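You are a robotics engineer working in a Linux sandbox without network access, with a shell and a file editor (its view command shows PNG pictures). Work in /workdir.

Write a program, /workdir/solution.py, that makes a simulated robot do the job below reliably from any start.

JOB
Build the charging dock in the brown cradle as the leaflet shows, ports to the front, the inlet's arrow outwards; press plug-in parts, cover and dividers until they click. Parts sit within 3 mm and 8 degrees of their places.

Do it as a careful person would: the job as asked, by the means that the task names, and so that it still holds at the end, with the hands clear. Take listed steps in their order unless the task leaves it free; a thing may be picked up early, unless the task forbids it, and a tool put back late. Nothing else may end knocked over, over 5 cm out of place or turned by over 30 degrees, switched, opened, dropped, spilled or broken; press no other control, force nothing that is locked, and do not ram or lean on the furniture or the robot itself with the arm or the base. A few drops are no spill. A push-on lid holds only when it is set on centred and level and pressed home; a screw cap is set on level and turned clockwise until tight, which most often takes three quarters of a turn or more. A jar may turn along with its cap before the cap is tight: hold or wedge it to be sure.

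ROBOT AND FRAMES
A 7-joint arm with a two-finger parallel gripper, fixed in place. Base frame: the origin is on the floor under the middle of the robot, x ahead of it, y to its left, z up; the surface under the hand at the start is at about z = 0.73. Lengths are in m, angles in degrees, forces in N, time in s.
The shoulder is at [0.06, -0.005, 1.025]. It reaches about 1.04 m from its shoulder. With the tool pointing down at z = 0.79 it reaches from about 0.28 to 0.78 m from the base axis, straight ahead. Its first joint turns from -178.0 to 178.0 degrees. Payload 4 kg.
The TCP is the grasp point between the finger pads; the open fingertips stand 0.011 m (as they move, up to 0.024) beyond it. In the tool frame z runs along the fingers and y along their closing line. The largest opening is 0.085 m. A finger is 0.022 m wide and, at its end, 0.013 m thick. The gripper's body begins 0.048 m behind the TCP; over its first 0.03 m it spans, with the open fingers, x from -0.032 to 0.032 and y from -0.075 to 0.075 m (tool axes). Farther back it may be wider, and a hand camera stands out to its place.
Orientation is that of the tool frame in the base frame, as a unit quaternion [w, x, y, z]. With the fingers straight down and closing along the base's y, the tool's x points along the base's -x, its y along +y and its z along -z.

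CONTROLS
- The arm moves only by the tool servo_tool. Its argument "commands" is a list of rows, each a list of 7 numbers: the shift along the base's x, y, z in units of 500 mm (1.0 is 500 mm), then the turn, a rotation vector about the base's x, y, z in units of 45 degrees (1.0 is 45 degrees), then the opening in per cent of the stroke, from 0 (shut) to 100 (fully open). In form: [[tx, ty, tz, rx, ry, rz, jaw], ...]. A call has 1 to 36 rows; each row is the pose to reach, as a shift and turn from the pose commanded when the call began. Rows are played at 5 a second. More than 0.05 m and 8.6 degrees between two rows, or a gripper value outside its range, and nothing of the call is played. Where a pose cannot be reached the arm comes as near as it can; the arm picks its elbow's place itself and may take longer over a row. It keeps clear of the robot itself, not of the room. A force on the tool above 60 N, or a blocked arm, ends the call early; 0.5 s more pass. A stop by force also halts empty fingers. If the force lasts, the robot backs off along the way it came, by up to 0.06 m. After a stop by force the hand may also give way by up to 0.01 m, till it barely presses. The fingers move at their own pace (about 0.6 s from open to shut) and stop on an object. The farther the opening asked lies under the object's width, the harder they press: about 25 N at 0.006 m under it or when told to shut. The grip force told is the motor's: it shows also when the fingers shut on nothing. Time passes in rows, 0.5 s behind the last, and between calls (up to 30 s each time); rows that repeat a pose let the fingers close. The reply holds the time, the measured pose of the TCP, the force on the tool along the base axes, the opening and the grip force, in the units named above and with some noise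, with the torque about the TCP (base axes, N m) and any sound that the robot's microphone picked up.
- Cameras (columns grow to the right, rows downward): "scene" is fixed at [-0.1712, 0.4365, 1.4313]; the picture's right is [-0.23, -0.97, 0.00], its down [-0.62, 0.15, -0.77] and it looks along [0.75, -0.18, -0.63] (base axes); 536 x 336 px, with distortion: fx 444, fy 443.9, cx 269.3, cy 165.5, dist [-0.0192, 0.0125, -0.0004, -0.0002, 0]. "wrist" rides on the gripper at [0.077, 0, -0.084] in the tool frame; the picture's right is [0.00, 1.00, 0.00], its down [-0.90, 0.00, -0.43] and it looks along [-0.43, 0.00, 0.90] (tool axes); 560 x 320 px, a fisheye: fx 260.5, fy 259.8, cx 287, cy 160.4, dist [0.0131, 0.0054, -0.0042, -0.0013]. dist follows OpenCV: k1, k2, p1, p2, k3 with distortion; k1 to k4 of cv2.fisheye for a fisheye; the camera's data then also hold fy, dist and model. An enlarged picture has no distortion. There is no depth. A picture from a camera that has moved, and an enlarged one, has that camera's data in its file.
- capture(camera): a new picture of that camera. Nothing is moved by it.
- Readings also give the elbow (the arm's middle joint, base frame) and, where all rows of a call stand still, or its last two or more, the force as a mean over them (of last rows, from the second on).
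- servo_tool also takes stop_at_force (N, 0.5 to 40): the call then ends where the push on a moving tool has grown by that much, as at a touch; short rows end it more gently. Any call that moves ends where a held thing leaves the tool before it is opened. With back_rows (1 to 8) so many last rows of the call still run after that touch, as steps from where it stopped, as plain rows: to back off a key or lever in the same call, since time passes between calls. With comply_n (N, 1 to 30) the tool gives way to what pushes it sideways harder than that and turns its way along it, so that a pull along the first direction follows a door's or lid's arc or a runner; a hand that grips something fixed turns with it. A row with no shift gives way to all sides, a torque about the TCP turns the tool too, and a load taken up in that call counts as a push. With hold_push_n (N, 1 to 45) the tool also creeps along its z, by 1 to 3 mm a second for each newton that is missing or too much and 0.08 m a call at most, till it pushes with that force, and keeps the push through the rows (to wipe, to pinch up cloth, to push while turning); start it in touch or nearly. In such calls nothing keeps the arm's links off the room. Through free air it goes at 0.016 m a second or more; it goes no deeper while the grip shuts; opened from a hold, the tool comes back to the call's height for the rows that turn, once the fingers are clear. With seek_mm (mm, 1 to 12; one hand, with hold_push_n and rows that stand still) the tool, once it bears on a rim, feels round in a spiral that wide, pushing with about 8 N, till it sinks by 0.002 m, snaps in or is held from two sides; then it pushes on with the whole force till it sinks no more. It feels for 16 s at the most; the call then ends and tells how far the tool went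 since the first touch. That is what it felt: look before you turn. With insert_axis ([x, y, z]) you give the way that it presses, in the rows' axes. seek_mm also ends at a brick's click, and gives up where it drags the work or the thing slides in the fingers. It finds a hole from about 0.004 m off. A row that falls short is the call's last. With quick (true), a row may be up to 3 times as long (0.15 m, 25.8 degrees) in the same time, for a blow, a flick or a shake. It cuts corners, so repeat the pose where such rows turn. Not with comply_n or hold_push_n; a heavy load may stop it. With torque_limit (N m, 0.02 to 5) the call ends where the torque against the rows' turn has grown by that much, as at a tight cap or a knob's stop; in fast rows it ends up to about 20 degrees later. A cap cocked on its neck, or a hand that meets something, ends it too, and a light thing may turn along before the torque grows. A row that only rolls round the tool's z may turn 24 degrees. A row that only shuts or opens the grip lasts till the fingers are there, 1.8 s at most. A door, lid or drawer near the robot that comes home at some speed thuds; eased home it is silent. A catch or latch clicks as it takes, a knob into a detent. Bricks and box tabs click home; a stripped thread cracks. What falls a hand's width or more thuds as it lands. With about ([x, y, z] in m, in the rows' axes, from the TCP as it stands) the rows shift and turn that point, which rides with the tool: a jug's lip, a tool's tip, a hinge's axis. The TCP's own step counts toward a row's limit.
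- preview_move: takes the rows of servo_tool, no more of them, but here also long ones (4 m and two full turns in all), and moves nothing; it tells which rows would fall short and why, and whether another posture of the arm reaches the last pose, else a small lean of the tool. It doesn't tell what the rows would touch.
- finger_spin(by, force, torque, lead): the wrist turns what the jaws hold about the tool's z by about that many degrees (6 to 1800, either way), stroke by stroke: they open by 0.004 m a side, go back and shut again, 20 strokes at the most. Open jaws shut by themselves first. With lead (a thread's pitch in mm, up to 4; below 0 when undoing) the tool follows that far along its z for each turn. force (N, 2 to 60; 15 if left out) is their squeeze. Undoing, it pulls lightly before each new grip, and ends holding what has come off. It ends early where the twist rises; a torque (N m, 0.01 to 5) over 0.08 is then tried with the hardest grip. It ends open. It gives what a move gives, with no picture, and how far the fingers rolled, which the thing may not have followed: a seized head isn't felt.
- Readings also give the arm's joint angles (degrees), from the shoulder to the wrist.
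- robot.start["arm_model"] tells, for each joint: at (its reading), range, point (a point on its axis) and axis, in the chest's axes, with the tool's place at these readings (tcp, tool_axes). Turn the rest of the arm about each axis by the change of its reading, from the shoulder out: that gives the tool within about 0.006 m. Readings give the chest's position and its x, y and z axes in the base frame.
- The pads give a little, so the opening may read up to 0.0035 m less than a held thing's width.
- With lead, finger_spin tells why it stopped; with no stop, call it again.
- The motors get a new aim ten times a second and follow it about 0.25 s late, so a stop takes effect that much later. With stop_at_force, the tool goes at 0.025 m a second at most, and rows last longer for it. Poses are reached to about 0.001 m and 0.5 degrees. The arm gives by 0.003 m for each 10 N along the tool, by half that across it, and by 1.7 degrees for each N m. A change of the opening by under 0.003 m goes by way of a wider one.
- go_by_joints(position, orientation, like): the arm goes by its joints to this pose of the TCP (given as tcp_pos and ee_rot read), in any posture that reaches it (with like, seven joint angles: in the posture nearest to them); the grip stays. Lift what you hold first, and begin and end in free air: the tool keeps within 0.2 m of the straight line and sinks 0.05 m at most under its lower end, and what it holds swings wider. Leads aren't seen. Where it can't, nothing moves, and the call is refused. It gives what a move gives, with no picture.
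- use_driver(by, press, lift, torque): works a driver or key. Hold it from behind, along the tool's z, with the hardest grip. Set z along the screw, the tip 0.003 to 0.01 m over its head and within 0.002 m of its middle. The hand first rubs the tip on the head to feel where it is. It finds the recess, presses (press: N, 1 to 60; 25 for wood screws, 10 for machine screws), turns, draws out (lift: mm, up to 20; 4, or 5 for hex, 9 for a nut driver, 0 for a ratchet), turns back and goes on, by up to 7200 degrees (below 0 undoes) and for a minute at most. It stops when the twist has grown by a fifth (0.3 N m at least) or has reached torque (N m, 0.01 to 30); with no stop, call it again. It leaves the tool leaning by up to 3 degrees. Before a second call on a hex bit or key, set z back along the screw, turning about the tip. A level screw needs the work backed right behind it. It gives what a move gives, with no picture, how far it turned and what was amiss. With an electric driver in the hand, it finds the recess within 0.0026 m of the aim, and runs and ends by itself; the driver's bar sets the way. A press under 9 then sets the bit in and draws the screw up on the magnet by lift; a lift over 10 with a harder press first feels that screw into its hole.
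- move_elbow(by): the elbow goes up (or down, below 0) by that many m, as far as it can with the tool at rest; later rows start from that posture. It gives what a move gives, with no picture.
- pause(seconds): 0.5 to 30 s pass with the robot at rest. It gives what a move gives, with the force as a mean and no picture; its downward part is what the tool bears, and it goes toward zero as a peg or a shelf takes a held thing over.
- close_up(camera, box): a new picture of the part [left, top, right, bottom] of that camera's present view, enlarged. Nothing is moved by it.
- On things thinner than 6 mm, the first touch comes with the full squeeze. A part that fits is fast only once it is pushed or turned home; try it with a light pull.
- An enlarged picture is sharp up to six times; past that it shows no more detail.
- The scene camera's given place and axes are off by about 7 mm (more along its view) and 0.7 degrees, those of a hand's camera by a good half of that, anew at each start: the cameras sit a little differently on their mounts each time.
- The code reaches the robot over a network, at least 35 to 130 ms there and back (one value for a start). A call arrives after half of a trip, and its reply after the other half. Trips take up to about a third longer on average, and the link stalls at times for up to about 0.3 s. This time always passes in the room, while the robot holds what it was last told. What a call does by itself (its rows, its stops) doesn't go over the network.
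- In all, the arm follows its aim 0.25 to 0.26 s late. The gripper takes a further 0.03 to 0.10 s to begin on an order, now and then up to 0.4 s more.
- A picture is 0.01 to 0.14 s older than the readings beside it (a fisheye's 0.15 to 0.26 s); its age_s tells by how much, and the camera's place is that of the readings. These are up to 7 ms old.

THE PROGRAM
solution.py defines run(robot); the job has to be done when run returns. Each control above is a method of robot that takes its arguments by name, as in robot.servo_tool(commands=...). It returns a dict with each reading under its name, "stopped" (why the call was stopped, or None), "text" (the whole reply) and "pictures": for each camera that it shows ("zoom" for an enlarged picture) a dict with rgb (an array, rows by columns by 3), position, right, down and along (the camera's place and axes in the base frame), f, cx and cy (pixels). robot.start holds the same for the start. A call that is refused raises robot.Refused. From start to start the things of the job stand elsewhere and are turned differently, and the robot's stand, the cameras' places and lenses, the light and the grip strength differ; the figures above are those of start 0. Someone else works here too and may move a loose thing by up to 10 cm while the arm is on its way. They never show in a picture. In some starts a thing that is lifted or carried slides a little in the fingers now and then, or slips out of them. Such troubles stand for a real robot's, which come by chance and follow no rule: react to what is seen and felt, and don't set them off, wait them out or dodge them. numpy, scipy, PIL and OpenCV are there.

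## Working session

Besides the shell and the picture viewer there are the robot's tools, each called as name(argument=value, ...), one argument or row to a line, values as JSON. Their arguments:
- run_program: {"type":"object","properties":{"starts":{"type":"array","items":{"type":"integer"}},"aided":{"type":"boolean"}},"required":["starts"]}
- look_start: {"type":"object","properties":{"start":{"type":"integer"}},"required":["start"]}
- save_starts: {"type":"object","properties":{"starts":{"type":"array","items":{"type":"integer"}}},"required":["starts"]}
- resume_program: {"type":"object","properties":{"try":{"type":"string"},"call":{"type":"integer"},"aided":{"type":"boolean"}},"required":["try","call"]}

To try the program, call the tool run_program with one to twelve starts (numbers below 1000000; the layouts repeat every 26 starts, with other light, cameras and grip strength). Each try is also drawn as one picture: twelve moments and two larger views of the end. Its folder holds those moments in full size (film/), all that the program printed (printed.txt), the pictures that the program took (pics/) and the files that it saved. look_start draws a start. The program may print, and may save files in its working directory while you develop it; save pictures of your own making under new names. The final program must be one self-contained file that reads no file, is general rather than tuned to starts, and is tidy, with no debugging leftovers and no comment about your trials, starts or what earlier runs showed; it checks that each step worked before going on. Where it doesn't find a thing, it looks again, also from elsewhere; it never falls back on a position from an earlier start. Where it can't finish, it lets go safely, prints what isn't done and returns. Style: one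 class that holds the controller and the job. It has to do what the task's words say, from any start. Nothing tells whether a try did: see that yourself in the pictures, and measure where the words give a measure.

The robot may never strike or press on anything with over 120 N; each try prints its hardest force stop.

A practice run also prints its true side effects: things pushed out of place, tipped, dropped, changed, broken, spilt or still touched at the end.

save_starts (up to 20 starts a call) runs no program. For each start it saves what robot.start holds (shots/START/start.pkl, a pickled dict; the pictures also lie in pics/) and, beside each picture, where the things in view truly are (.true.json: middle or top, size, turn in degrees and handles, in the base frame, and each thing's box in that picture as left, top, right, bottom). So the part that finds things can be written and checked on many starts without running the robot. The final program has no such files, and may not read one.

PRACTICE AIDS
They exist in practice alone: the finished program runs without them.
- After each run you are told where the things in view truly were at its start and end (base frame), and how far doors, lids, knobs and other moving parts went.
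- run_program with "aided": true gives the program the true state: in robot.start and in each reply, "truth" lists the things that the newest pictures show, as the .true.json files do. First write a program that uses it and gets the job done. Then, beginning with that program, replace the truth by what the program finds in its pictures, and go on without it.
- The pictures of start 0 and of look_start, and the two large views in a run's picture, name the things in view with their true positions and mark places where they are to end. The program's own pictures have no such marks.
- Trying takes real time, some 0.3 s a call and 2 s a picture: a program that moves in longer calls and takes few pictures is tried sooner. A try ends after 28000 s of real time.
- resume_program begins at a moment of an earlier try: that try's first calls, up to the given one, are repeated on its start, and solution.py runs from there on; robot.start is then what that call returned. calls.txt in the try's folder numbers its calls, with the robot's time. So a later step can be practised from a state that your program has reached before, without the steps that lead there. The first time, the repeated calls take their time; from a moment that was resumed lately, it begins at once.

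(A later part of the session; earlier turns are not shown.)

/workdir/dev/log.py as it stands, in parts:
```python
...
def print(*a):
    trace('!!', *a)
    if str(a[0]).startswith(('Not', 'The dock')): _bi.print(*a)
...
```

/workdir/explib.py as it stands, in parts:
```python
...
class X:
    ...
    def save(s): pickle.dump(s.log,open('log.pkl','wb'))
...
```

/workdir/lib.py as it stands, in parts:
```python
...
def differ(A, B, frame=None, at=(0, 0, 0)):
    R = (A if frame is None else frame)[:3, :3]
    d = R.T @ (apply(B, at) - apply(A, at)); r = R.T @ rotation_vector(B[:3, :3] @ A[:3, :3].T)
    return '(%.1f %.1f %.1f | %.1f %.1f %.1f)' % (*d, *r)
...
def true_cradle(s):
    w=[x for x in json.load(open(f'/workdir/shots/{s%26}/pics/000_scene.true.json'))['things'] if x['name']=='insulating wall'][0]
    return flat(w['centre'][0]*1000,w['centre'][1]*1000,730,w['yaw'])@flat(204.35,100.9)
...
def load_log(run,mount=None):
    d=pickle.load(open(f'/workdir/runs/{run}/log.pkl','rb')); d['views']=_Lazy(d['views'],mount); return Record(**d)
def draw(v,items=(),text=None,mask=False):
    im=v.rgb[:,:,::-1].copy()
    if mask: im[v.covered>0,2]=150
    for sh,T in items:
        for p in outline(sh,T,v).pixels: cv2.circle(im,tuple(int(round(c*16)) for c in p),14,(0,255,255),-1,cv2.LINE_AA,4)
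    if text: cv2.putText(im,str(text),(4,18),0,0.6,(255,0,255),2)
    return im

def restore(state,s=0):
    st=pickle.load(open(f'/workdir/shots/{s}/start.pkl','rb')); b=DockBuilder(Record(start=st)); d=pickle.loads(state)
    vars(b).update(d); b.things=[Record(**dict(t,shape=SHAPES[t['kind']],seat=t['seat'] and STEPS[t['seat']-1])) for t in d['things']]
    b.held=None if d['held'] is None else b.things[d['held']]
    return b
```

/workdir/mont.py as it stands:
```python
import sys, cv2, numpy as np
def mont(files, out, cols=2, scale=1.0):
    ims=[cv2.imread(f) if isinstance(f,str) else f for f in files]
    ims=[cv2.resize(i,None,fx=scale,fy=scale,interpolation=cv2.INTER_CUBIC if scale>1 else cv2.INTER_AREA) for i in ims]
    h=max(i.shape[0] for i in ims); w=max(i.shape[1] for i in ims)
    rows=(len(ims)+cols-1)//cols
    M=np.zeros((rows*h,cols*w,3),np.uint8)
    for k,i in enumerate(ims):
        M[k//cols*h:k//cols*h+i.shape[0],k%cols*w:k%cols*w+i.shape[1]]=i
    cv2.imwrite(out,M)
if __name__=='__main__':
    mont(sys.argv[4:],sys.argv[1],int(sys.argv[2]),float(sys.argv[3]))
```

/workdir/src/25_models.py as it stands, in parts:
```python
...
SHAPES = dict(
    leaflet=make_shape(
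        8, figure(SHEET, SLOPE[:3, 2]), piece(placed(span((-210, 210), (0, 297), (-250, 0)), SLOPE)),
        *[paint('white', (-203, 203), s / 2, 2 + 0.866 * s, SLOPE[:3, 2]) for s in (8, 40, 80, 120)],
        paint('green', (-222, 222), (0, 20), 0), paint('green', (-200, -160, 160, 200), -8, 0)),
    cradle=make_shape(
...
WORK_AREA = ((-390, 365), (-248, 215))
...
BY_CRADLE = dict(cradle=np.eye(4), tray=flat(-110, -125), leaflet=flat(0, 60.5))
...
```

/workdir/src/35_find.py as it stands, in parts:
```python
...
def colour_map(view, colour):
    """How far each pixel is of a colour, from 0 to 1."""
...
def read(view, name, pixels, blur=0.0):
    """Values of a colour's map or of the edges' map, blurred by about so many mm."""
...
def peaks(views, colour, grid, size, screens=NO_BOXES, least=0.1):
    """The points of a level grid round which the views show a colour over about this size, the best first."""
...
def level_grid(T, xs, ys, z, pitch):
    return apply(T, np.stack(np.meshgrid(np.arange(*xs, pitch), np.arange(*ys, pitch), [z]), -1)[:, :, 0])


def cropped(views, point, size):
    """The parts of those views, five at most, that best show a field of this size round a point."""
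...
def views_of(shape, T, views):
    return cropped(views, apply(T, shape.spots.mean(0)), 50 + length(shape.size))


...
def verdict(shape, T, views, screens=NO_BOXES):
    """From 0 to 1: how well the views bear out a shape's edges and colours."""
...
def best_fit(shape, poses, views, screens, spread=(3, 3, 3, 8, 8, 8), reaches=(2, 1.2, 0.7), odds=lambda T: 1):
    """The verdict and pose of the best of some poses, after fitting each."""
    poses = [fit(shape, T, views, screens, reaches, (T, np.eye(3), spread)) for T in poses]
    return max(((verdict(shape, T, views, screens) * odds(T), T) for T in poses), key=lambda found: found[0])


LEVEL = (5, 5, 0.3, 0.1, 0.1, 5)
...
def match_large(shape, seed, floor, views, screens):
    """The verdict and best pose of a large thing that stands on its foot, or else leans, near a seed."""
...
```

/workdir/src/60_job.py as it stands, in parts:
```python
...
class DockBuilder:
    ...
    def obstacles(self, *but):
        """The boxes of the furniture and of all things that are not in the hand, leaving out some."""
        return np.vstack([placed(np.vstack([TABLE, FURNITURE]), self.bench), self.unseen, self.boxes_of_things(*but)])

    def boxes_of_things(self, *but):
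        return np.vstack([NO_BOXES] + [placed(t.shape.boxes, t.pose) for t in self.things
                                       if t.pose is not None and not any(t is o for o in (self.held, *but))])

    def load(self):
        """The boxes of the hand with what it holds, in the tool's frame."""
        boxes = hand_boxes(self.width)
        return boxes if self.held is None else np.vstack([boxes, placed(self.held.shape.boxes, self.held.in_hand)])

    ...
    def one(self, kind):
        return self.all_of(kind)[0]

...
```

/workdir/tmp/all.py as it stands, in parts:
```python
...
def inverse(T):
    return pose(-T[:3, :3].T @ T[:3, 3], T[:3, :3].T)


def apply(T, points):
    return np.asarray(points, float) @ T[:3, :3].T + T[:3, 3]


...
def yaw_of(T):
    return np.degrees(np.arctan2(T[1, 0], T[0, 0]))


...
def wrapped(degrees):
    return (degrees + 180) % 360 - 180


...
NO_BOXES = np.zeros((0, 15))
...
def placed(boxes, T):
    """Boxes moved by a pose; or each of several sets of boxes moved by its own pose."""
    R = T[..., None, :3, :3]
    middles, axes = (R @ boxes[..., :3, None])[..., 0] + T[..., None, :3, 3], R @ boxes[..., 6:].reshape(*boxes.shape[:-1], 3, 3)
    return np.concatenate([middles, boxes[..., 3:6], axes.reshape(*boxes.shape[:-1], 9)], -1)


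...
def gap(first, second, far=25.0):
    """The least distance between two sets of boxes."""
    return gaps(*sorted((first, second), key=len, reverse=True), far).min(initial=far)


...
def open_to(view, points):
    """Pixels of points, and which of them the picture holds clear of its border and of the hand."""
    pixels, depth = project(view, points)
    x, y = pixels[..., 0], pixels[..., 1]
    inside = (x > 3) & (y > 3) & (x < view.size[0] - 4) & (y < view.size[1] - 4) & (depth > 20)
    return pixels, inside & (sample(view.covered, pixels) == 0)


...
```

```bash
cd /workdir; cut -c1-170 runs/023_start14/trace.txt | head -70; echo; cut -c1-170 runs/023_start15/trace.txt | head -80
```

```text
  65 calibrated (2.8 -0.1 -1.1 | -0.2 0.2 0.0) 0.85
  65 calibrated (2.8 -0.1 -1.1 | -0.2 0.2 0.0) 0.85
  65 tray 0.89 (0.0 0.1 0.1 | 0.0 -0.0 -0.0)
  65 found cover 0.97 [612. 111. 748.]
  65 found case 0.35 [313. 763. 732.]
  65 found board 0.88 [677. 178. 739.]
  65 found blue 0.83 [512. 129. 738.]
  65 found blue 0.82 [359. 461. 739.]
  65 found blue 0.76 [423. 182. 738.]
  65 found orange 0.87 [678.  -3. 743.]
  65 found orange 0.42 [845. 125. 743.]
  65 found fuse 0.78 [283. 321. 736.]
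  65 found inlet 0.71 [223. 526. 743.]
  65 found fan 0.84 [279. 526. 744.]
  65 found sink 0.89 [514. 381. 752.]
  65 found sink 0.83 [183. 429. 744.]
 172 tray 0.96 (-0.2 -0.0 -0.0 | -0.0 0.0 0.0)
 172 found case 0.46 [416. 794. 739.]
 172 === step 0 case call 78 real 481
 188 inspect sink 0.87 lead 0.00
 188 plan sink > None  cost 6.3 w 14.0 margins [6. 6.] tilts 1 0
 198 hover sink verdict 0.90 change (0.1 0.1 0.4 | -0.2 0.0 0.2) view 27
 204 gripped sink width 14.0 for 14.0 off (-0.2 1.0 -0.4 | -0.3 0.2 0.2)
 219   #102 servo stop3 at [-0.7  0.2  1.1] F 1 w 14.0 touch 
 221 put sink (-0.7 0.2 1.1 | 0.1 0.0 0.1)
 247 inspect case 0.28
 247 !! The case is not where it was; looking round.
 285 found near case 0.27 [260. 792. 764.]
 356 tray 0.95 (0.1 -0.1 -0.1 | 0.0 -0.0 -0.1)
 356 found case 0.31 [341. 772. 748.]
 356 found orange 0.43 [857. 139. 744.]
 356 !! Trouble: the case was not found
 356 === step 0 case call 168 real 718
 431 tray 0.96 (0.0 -0.0 0.1 | -0.1 -0.0 0.1)
 431 found case 0.56 [426. 785. 739.]
 431 found orange 0.17 [593. 338. 737.]
 459 inspect case 0.28
 459 !! Trouble: the case was not found
 459 === step 0 case call 216 real 847
 480 inspect case 0.29
 480 !! The case is not where it was; looking round.
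 519 found near case 0.30 [264. 789. 768.]
 585 tray 0.97 (-0.0 0.1 -0.0 | -0.0 0.0 0.0)
 585 found case 0.42 [199. 647. 739.]
 585 found orange 0.20 [824. 138. 743.]
 585 !! Trouble: the case was not found
 585 === step 0 case call 281 real 1020
 662 tray 0.95 (0.1 0.0 -0.2 | 0.0 0.0 0.0)
 662 found case 0.61 [929. 354. 739.]
 662 found orange 0.25 [626. 308. 758.]
 696 inspect case 0.47
 696 !! Trouble: the case was not found
 696 === step 0 case call 330 real 1166
 714 inspect case 0.45
 714 !! The case is not where it was; looking round.
 728 found near case 0.63 [955. 433. 761.]
 728 !! Trouble: there is no place to look from
 728 === step 0 case call 349 real 1217
 731 !! Trouble: there is no place to look from
 731 === step 0 case call 350 real 1219
 732 !! Trouble: there is no place to look from
 732 === step 0 case call 351 real 1220
 734 !! Trouble: there is no place to look from
 734 === step 0 case call 352 real 1222
 735 !! Trouble: there is no place to look from
 752 !! Not fitted: case, board, fan, wall, inlet, sink, sink, fuse, blue, orange, blue, blue, orange, cover, divider, divider, divider, divider
 752 end real 1239 cpu 207 MB 251

  65 calibrated (-1.6 0.1 5.3 | -0.0 0.2 0.0) 0.80
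  65 calibrated (-1.6 0.1 5.3 | -0.0 0.2 0.0) 0.80
  65 tray 0.88 (0.0 -0.0 0.1 | -0.0 -0.1 0.0)
  65 found cover 0.94 [778. -52. 748.]
  65 found case 0.55 [456. 610. 739.]
  65 found board 0.83 [817.  37. 739.]
  65 found blue 0.84 [698. -70. 737.]
  65 found blue 0.82 [380. 371. 737.]
  65 found blue 0.79 [570.  58. 738.]
  65 found orange 0.82 [486. 118. 743.]
  65 found orange 0.80 [660.  27. 743.]
  65 found fuse 0.74 [403. 219. 742.]
  65 found inlet 0.82 [365. 306. 742.]
  65 found fan 0.75 [642. 270. 753.]
  65 found sink 0.84 [708. 196. 752.]
  65 found sink 0.64 [603.   3. 744.]
  65 === step 0 case call 40 real 332
 106 inspect fan 0.75 lead 0.00
 106 plan fan > None  cost 6.3 w 10.0 margins [6. 6.] tilts 0 0
 121 hover fan verdict 0.75 change (0.2 -0.0 0.2 | 0.1 -0.4 0.7) view 15
 127 gripped fan width 10.2 for 10.0 off (0.3 -0.1 0.1 | -0.1 0.3 0.2)
 136   #63 servo stop3 at [-0.2  0.  17.1] F 1 w 10.2 touch 
 138 put fan (-0.1 -0.0 17.1 | -0.1 -0.1 -0.2)
 150 inspect sink 0.91 lead -0.00
 150 plan sink > None  cost 6.3 w 18.0 margins [6. 6.] tilts 1 0
 162 hover sink verdict 0.89 change (0.4 -0.4 -0.6 | -0.6 -0.1 -0.7) view 19
 168 gripped sink width 18.0 for 18.0 off (-0.2 0.4 0.9 | 0.2 -0.3 -0.5)
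 175   #87 servo stop3 at [ 0.5 -0.2 10.4] F 1 w 18.0 touch 
 177 put sink (0.4 -0.2 10.4 | 0.0 0.2 0.1)
 206 inspect case 0.57 lead 0.03
 221 inspect case 0.44
 221 !! The case is not where it was; looking round.
 250 found near case 0.29 [584. 748. 743.]
 312 tray 0.93 (-0.1 -0.0 0.0 | -0.0 0.0 0.0)
 312 found case 0.54 [420. 578. 740.]
 312 found fan 0.77 [438. 399. 745.]
 334 inspect case 0.54 lead 0.01
 349 inspect case 0.39
 349 !! Trouble: the case was not found
 349 === step 0 case call 161 real 648
 379 inspect case 0.38
 379 !! The case is not where it was; looking round.
 402 found near case 0.37 [304. 813. 749.]
 471 tray 0.94 (0.2 -0.1 -0.3 | 0.0 -0.0 0.1)
 471 found case 0.47 [488. 570. 739.]
 502 inspect case 0.30
 502 !! Trouble: the case was not found
 502 === step 0 case call 227 real 830
 529 inspect case 0.50 lead 0.05
 537 inspect case 0.64 lead 0.06
 537 !! Trouble: there is no way to grip the case
 537 === step 0 case call 240 real 868
 591 inspect case 0.36
 591 !! The case is not where it was; looking round.
 637 found near case 0.33 [396. 730. 739.]
 709 tray 0.94 (-0.1 0.0 0.2 | 0.0 0.0 -0.0)
 709 found case 0.36 [502. 665. 739.]
 709 !! Trouble: the case was not found
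 709 === step 0 case call 306 real 1081
 783 tray 0.94 (-0.1 0.0 -0.2 | 0.0 -0.0 -0.0)
 783 found case 0.64 [592. 663. 739.]
 800 inspect case 0.58 lead 0.01
 808 inspect case 0.63 lead 0.01
 814 inspect case 0.66 lead -0.00
 814 !! Trouble: the case was not found
 814 === step 0 case call 357 real 1221
 826 inspect case 0.66 lead -0.01
 831 inspect case 0.68 lead -0.01
 839 inspect case 0.67 lead -0.01
 839 !! The case is not where it was; looking round.
 854 found near case 0.42 [633. 657. 739.]
 917 tray 0.93 (0.1 0.0 0.2 | -0.0 -0.0 -0.0)
 917 found case 0.57 [510. 564. 759.]
 945 inspect case 0.51 lead 0.00
 955 inspect case 0.58 lead 0.00
 955 !! Trouble: the case was not found
 955 === step 0 case call 429 real 1390
 981 inspect case 0.62 lead 0.02
 985 inspect case 0.62 lead 0.02
1007 inspect case 0.59 lead 0.00
```

```bash
cd /workdir; cat > t30.py <<'E'
from lib import *
for s in range(20):
    C=true_cradle(s); Ci=inverse(C)
    th=json.load(open(f'shots/{s}/pics/000_scene.true.json'))['things']
    out=[]
    for x in th:
        if x['name'] in('dock case','dock cover','main board'):
            p=apply(Ci,np.array(x['centre'])*1000); out.append('%s %s yaw %d tilt %s'%(x['name'][5:],p.round(),wrapped(x['yaw']-yaw_of(C)),x.get('tilt')))
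    print(s,'cradle',C[:2,3].round(),round(yaw_of(C)),'|',' | '.join(out))
print(th[0])
E
python3 t30.py; ls shots/14/pics
```

```text
0 cradle [619. 350.] -45 | case [-239.   -1.    8.] yaw 0 tilt 0 | board [281. -14.   9.] yaw -59 tilt 0 | cover [ 241. -148.   18.] yaw 178 tilt 0
1 cradle [ 633. -124.] -135 | case [-228.   -0.    8.] yaw -4 tilt 0 | board [272.  -4.   9.] yaw 91 tilt 0 | cover [ 240. -136.   18.] yaw 0 tilt 0
2 cradle [619. 350.] -45 | case [-245.    7.    8.] yaw -4 tilt 0 | board [281.  34.   9.] yaw 84 tilt 0 | cover [ 236. -144.   18.] yaw 152 tilt 0
3 cradle [619. 279.] -45 | case [-259.    3.    8.] yaw 3 tilt 0 | board [262. -32.   9.] yaw -39 tilt 0 | cover [ 240. -160.   18.] yaw -173 tilt 0
4 cradle [548. 420.] -45 | case [-242.   -4.    8.] yaw -4 tilt 0 | board [279.  50.   9.] yaw 117 tilt 0 | cover [ 217. -104.   18.] yaw -154 tilt 0
5 cradle [478. 421.] -45 | case [-237.   -0.    8.] yaw 2 tilt 0 | board [243. -57.   9.] yaw -9 tilt 0 | cover [ 180. -185.   18.] yaw 175 tilt 0
6 cradle [407. 562.] -45 | case [-247.    2.    8.] yaw -2 tilt 0 | board [262. -30.   9.] yaw 25 tilt 0 | cover [ 175. -128.   18.] yaw 0 tilt 0
7 cradle [317. 631.] 1 | case [-213.    7.    8.] yaw 1 tilt 0 | board [303.  41.   9.] yaw 80 tilt 0 | cover [ 200. -113.   18.] yaw -2 tilt 0
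8 cradle [690. 208.] -45 | case [-238.    0.    8.] yaw 2 tilt 0 | board [258.  12.   9.] yaw 176 tilt 0 | cover [ 236. -133.   18.] yaw -4 tilt 0
9 cradle [632. 336.] -45 | case [-259.   -1.    8.] yaw -1 tilt 0 | board [291. -32.   9.] yaw -91 tilt 0 | cover [ 228. -154.   18.] yaw -8 tilt 0
10 cradle [548. 420.] -45 | case [-239.    2.    8.] yaw 1 tilt 0 | board [226. -19.   9.] yaw -58 tilt 0 | cover [ 213. -149.   18.] yaw 9 tilt 0
11 cradle [407. 562.] -45 | case [-255.   -3.    8.] yaw 9 tilt 0 | board [276.  60.   9.] yaw -57 tilt 0 | cover [ 199. -118.   18.] yaw -7 tilt 0
12 cradle [690. 208.] -45 | case [-238.    0.    8.] yaw 2 tilt 0 | board [265. -56.   9.] yaw -1 tilt 0 | cover [ 195. -157.   18.] yaw 3 tilt 0
13 cradle [336. 562.] -45 | case [-236.   -4.    8.] yaw 1 tilt 0 | board [228.  61.   9.] yaw 90 tilt 0 | cover [ 243. -167.   18.] yaw -171 tilt 0
14 cradle [548. 350.] -45 | case [-227.    9.    8.] yaw 1 tilt 0 | board [213. -30.   9.] yaw -157 tilt 0 | cover [ 214. -124.   18.] yaw 0 tilt 0
15 cradle [707. 202.] -45 | case [-267.    4.    8.] yaw 2 tilt 0 | board [194. -39.   9.] yaw -176 tilt 0 | cover [ 230. -129.   18.] yaw -1 tilt 0
16 cradle [690. 208.] -45 | case [-233.  -13.    8.] yaw -174 tilt 0 | board [248.  35.   9.] yaw 89 tilt 0 | cover [ 206. -155.   18.] yaw -169 tilt 0
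17 cradle [692.   1.] -89 | case [-244.    4.    8.] yaw 5 tilt 0 | board [197.   2.   9.] yaw -13 tilt 0 | cover [ 189. -158.   18.] yaw -2 tilt 0
18 cradle [377. 638.] -1 | case [-226.  -11.    8.] yaw 5 tilt 0 | board [ 307. -112.    9.] yaw -103 tilt 0 | cover [ 171. -138.   18.] yaw 116 tilt 0
19 cradle [619. 350.] -45 | case [-233.    3.    8.] yaw -2 tilt 0 | board [277.  36.   9.] yaw -105 tilt 0 | cover [ 243. -154.   18.] yaw 146 tilt 0
{'name': 'dock case', 'centre': [0.456, 0.517, 0.738], 'size': [0.188, 0.058, 0.017], 'yaw': -47.0, 'tilt': 0, 'foot_top_z': [0.73, 0.747], 'box': [221, 92, 268, 136]}
000_scene.json
000_scene.png
000_scene.true.json
000_wrist.json
000_wrist.png
000_wrist.true.json
```

```bash
cd /workdir; python3 -c "
from PIL import Image
a=[Image.open(f'shots/{s}/pics/000_scene.png') for s in (14,15)]
w,h=a[0].size
im=Image.new('RGB',(w*2,h*4))
for i,x in enumerate(a): im.paste(x.resize((w*2,h*2),Image.LANCZOS),(0,i*h*2))
im.save('tmp/a.png')"
```

```text
(no output)
```

View /workdir/tmp/a.png

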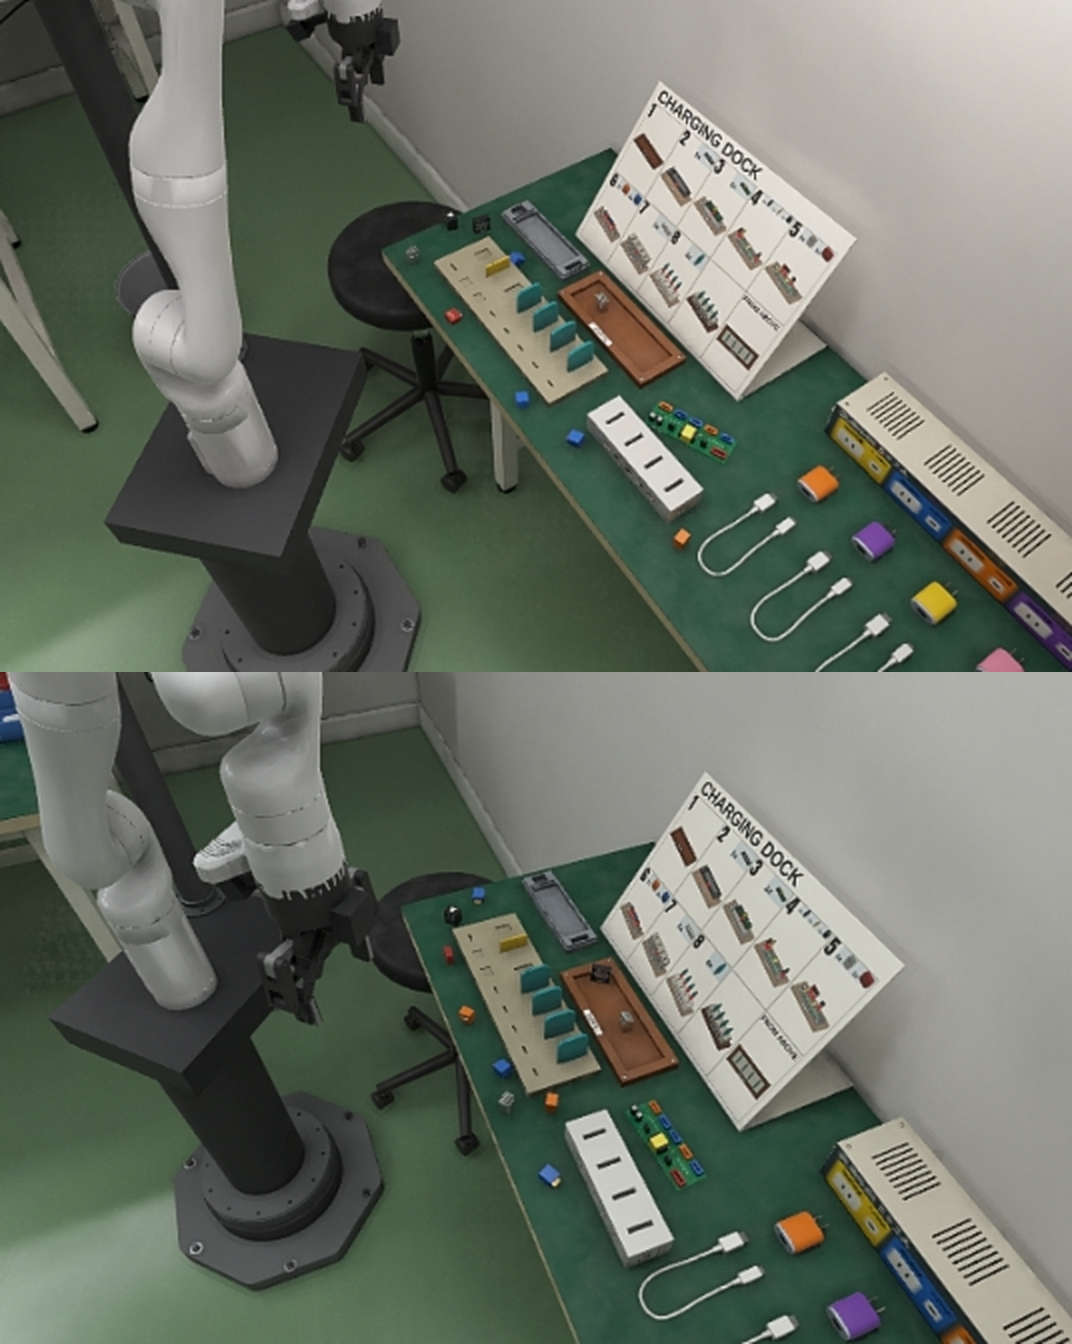

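```bash
cd /workdir; cat > t31.py <<'E'
from lib import *
run=sys.argv[1]; d=load_log(run); s=int(run.split('start')[1])
views=d.views[0:13]
b=restore(d.states[min(d.states)],s)
for v in views: v.camera=v.tool@b.mount
for t in b.things:
    if t.kind not in ('cradle','tray','leaflet','cover'): t.pose=None
grid=level_grid(b.bench,*WORK_AREA,0,3)
seeds=peaks(views,'grey',grid+(0,0,8),50,b.obstacles()[1:])
print(apply(inverse(b.bench),seeds).round())
ims=[]
for v in views[:12]:
    im=v.rgb[:,:,::-1].copy(); m=colour_map(v,'grey')
    im[m>0.5]=(im[m>0.5]*0.5+np.array([0,0,127])).astype(np.uint8); ims.append(im)
mont(ims,'tmp/a.png',4,0.55)
print([ (x['name'],apply(inverse(b.bench),np.array(x['centre'])*1000).round()) for x in views[-1].log['truth'] if 'orange' in x['name']])
E
python3 t31.py 023_start14
```

```text
[[-189.   10.    8.]
 [-246.    7.    8.]
 [-390.  160.    8.]
 [ 147. -248.    8.]
 [ 363. -248.    8.]
 [ 327.  178.    8.]
 [ 198.   82.    8.]
 [ 201.  172.    8.]
 [-390.  -62.    8.]
 [ -69. -248.    8.]
 [-252. -248.    8.]
 [-390. -218.    8.]
 [ 363.  -29.    8.]
 [-318. -209.    8.]
 [-390. -149.    8.]
 [ 363. -119.    8.]]
[('orange port module', array([ 341., -158.,   13.]))]
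```

View /workdir/tmp/a.png

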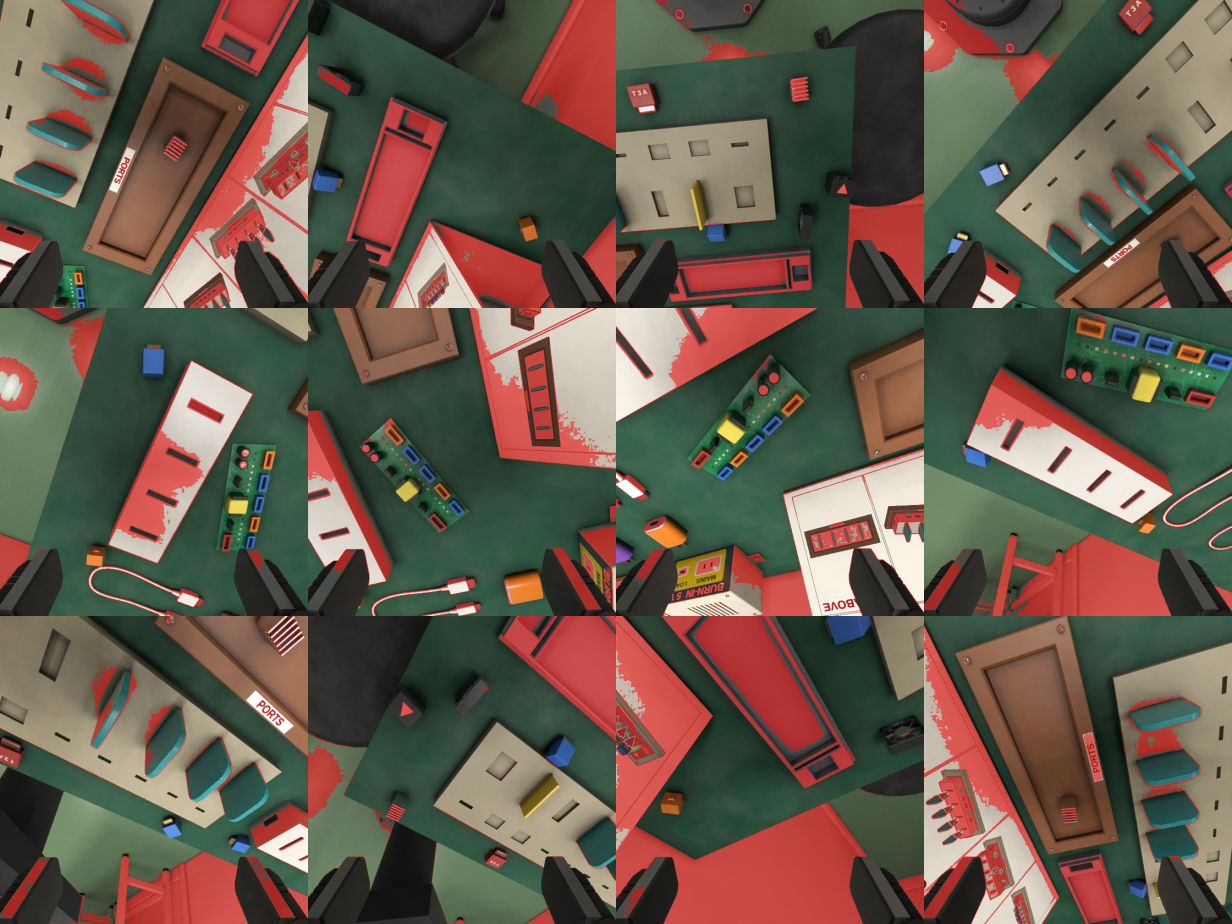

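```bash
cd /workdir; cat > t31.py <<'E'
from lib import *
run=sys.argv[1]; d=load_log(run); s=int(run.split('start')[1])
views=d.views[0:13]
b=restore(d.states[min(d.states)],s)
for v in views: v.camera=v.tool@b.mount
Bi=inverse(b.bench)
print('leaflet',differ(b.bench,b.one('leaflet').pose), 'tray',differ(b.bench,b.one('tray').pose))
for t in b.things:
    if t.kind not in ('cradle','tray','leaflet','cover'): t.pose=None
grid=level_grid(b.bench,*WORK_AREA,0,3)
scr=b.obstacles()[1:]
seeds=peaks(views,'grey',grid+(0,0,8),50,scr)
for seed in seeds[:3]:
    sc,T=match_large(SHAPES['case'],seed,730,cropped(views,seed,376),scr)
    print(apply(Bi,seed).round(),'%.2f'%sc,differ(b.bench,T),gap(placed(SHAPES['case'].boxes,T),b.boxes_of_things()))
seen={}
for v in views:
  for x in v.log['truth'] or ():
    p=apply(Bi,np.array(x['centre'])*1000).round(); seen[(x['name'],tuple(p))]=x
for k,x in seen.items(): print(k[0],np.array(k[1]),x.get('tilt'),round(wrapped(x['yaw']-yaw_of(b.bench))))
E
python3 t31.py 023_start14;python3 t31.py 023_start15 | head -5
```

```text
leaflet (-40.6 33.5 -0.0 | 0.0 -0.0 -0.5) tray (-110.1 -125.0 0.0 | 0.0 -0.0 0.1)
[-189.   10.    8.] 0.89 (-227.4 9.0 -0.5 | 0.0 0.0 1.0) -5.351721436467045
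[-246.    7.    8.] 0.89 (-227.4 9.0 -0.5 | 0.0 -0.0 1.0) -5.336583444143315
[-390.  160.    8.] 0.35 (-458.3 126.2 -7.0 | 0.7 -0.5 -0.1) 25.0
dock case [-227.    9.    8.] 0 1
main board [213. -30.   9.] 0 -157
mains inlet [-354. -105.   13.] 0 78
insulating wall [-204. -101.   21.] 0 0
small fan [-315.  -66.   15.] 0 171
fuse carrier [-167. -208.    5.] 90 2
heat sink [-313. -203.   13.] 0 93
heat sink [-46.  -2.  21.] 0 171
blue port module [ 131. -182.    7.] 78 113
blue port module [  30. -206.    7.] 78 64
blue port module [-212.  -55.    9.] 52 -3
orange port module [ 341. -158.   13.] 1 -74
dock cover [ 214. -124.   18.] 0 0
teal divider [-110. -101.   35.] 0 0
teal divider [ -63. -101.   35.] 0 0
teal divider [ -16. -101.   35.] 0 0
orange port module [-254.  166.   13.] 1 45
leaflet (26.1 39.2 -0.1 | 0.0 -0.0 0.1) tray (-93.8 -117.3 0.1 | -0.0 -0.1 -0.1)
[-270.   13.    8.] 0.86 (-250.4 12.0 -0.6 | -0.0 -0.1 1.8) -5.182033061415694
[-213.   16.    8.] 0.87 (-250.4 12.0 -0.6 | -0.0 -0.1 1.8) -5.183769031252183
[-390.  142.    8.] 0.55 (-449.0 118.8 -0.0 | -0.0 -0.0 0.0) 25.0
dock case [-251.   12.    8.] 0 2
```

```bash
cd /workdir; cat > t30.py <<'E'
from lib import *
names=set()
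for s in range(20):
    C=true_cradle(s); Ci=inverse(C)
    th=json.load(open(f'shots/{s}/pics/000_scene.true.json'))['things']
    names|={x['name'] for x in th}
print(names)
for r in sorted(glob.glob('runs/02[23]_start*/log.pkl')):
    run=r.split('/')[1]; s=int(run.split('start')[1])
    try: d=load_log(run)
    except Exception: continue
    if not d.states: continue
    b=restore(d.states[min(d.states)],s); C=true_cradle(s)
    print(run,'cradle',differ(C,b.bench),'leaflet',differ(C,b.one('leaflet').pose),'tray',differ(C,b.one('tray').pose))
E
python3 t30.py; ls runs/023_start13; cat runs/023_start13/printed.txt
```

```text
{'dock case', 'small fan', 'teal divider', 'heat sink', 'mains inlet', 'fuse carrier', 'dock cover', 'insulating wall', 'blue port module', 'main board', 'orange port module'}
022_start12 cradle (-0.7 0.1 -0.1 | 0.0 0.0 -0.0) leaflet (7.7 64.6 -0.8 | 0.1 -0.0 0.7) tray (-110.7 -124.9 -0.0 | -0.0 -0.0 -0.0)
023_start10 cradle (-0.4 0.9 0.0 | 0.0 0.0 0.0) leaflet (0.7 71.5 -0.0 | 0.0 0.0 -2.6) tray (-110.3 -124.1 0.1 | 0.1 -0.0 -0.0)
023_start11 cradle (-0.4 0.1 0.0 | 0.0 0.0 -0.0) leaflet (-10.8 62.5 0.0 | -0.0 -0.0 -0.0) tray (-110.4 -124.9 0.0 | -0.0 -0.0 0.0)
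023_start13 cradle (-0.2 -0.1 0.1 | 0.0 0.0 0.1) leaflet (-45.2 66.0 -0.0 | 0.0 0.0 0.6) tray (-110.2 -125.0 0.3 | -0.1 0.0 0.0)
023_start14 cradle (0.2 0.2 -0.0 | 0.0 0.0 -0.0) leaflet (-40.5 33.7 -0.0 | 0.0 -0.0 -0.5) tray (-110.0 -124.8 0.0 | 0.0 -0.0 0.0)
023_start15 cradle (-16.7 -7.6 0.0 | 0.0 0.0 -0.0) leaflet (9.4 31.6 -0.0 | 0.0 -0.0 0.1) tray (-110.5 -124.9 0.1 | -0.0 -0.1 -0.1)
023_start4 cradle (-0.7 0.7 -0.0 | 0.0 0.0 0.0) leaflet (-9.7 64.4 -0.0 | 0.0 -0.0 -0.2) tray (-110.7 -124.4 0.1 | 0.0 0.0 -0.0)
023_start6 cradle (-0.2 0.3 0.0 | 0.0 0.0 0.0) leaflet (-3.4 57.4 0.0 | 0.0 0.0 -0.2) tray (-110.1 -124.6 -0.0 | 0.0 -0.0 -0.0)
023_start7 cradle (23.6 3.1 -0.0 | 0.0 0.0 -1.0) leaflet (2.9 69.1 -0.0 | 0.0 0.0 -0.6) tray (-110.1 -125.3 0.0 | 0.1 -0.0 -0.2)
023_start8 cradle (-1.1 0.5 0.0 | 0.0 0.0 0.0) leaflet (5.7 46.0 -0.0 | 0.0 -0.0 -0.8) tray (-111.1 -124.6 0.2 | 0.1 0.0 0.0)
023_start9 cradle (-19.4 0.5 -0.0 | 0.0 0.0 0.0) leaflet (-72.3 48.0 -0.0 | 0.0 0.0 -6.4) tray (-110.3 -123.9 0.2 | 0.0 -0.0 0.5)
calls.txt
film
film.png
log.pkl
pics
printed.txt
solution.py
texts.txt
trace.txt
Not fitted: divider, divider
```

```bash
cd /workdir; cat > t32.py <<'E'
from lib import *
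ims=[]
for run in sys.argv[1:]:
    d=load_log(run); s=int(run.split('start')[1])
    b=restore(d.states[min(d.states)],s)
    for n in (0,1,5,10):
        v=d.views[n]; v.camera=v.tool@b.mount
        ims.append(draw(v,[(SHAPES['leaflet'],b.one('leaflet').pose)],f'{s}:{n}'))
mont(ims,'tmp/a.png',4,0.55)
E
python3 t32.py 023_start14 023_start15 023_start9 023_start10
```

```text
(no output)
```

View /workdir/tmp/a.png

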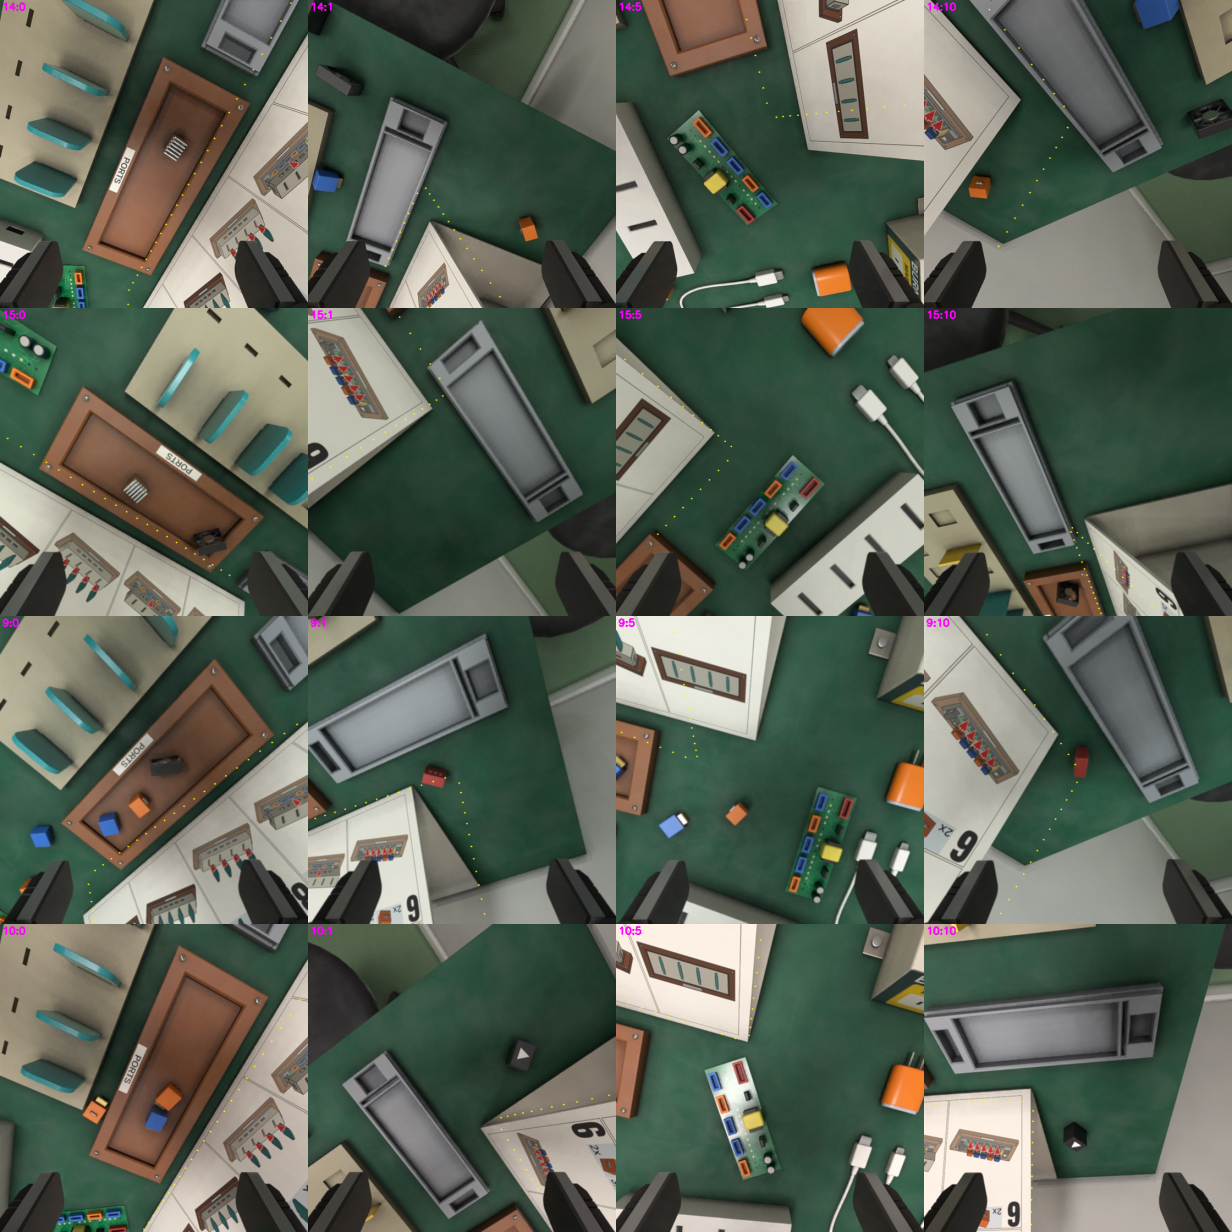

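```bash
cd /workdir; cat > t32.py <<'E'
from lib import *
ims=[]
for r in sorted(glob.glob('runs/02[23]_start*/log.pkl')):
    run=r.split('/')[1]; s=int(run.split('start')[1])
    try: d=load_log(run)
    except Exception: continue
    if not d.states: continue
    b=restore(d.states[min(d.states)],s)
    views=d.views[0:13]
    for v in views: v.camera=v.tool@b.mount
    sh=SHAPES['leaflet']; T=b.bench@BY_CRADLE['leaflet']; vs=views_of(sh,T,views)
    sc,U=best_fit(sh,[T],views,NO_BOXES,LEVEL,(6,4,2,1.2))
    # the table's ends
    Bi=inverse(b.bench)
    xs=np.arange(-460,-300,2.); prof=[]
    for v in views:
        P=apply(b.bench,np.stack(np.meshgrid(xs,np.arange(-200,200,10.),[0]),-1)[:,:,0]); px,ok=open_to(v,P)
        prof.append((read(v,'green',px)*ok).sum(0)); prof.append(ok.sum(0))
    g=np.sum(prof[::2],0)/(np.sum(prof[1::2],0)+1); e=xs[np.argmax(np.convolve(g,[1,1,1,-1,-1,-1],'same')[4:-4])+4]
    print(run,'%.2f'%sc,differ(T,U),'nominal %.2f'%verdict(sh,T,views),'left end',e)
    if s in(14,15,9,13):
      for n in (0,1,5,10): ims.append(draw(views[n],[(sh,T)],f'{s}:{n}'))
mont(ims,'tmp/a.png',4,0.55)
E
python3 t32.py
```

```text
022_start12 0.91 (-0.1 0.9 1.3 | -0.1 0.0 -0.0) nominal 0.76 left end -368.0
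023_start10 0.89 (0.3 0.8 1.6 | -0.2 0.0 -0.0) nominal 0.60 left end -368.0
023_start11 0.85 (0.1 0.9 1.7 | -0.3 0.0 -0.0) nominal 0.64 left end -368.0
023_start13 0.65 (-0.4 4.1 0.8 | -0.1 0.0 -0.7) nominal 0.30 left end -370.0
023_start14 0.93 (0.1 0.9 1.4 | -0.2 0.0 0.0) nominal 0.67 left end -368.0
023_start15 0.62 (-3.4 2.7 0.9 | -0.1 -0.0 1.1) nominal 0.31 left end -370.0
023_start4 0.93 (0.3 0.8 1.3 | -0.2 -0.1 -0.1) nominal 0.57 left end -368.0
023_start6 0.92 (0.1 0.8 1.4 | -0.2 0.0 0.1) nominal 0.59 left end -368.0
023_start7 0.66 (0.9 1.6 1.3 | -0.2 0.0 0.5) nominal 0.42 left end -368.0
023_start8 0.87 (-0.1 0.8 1.7 | -0.2 0.1 0.0) nominal 0.56 left end -368.0
023_start9 0.95 (0.1 0.9 1.5 | -0.2 0.1 -0.0) nominal 0.59 left end -368.0
```

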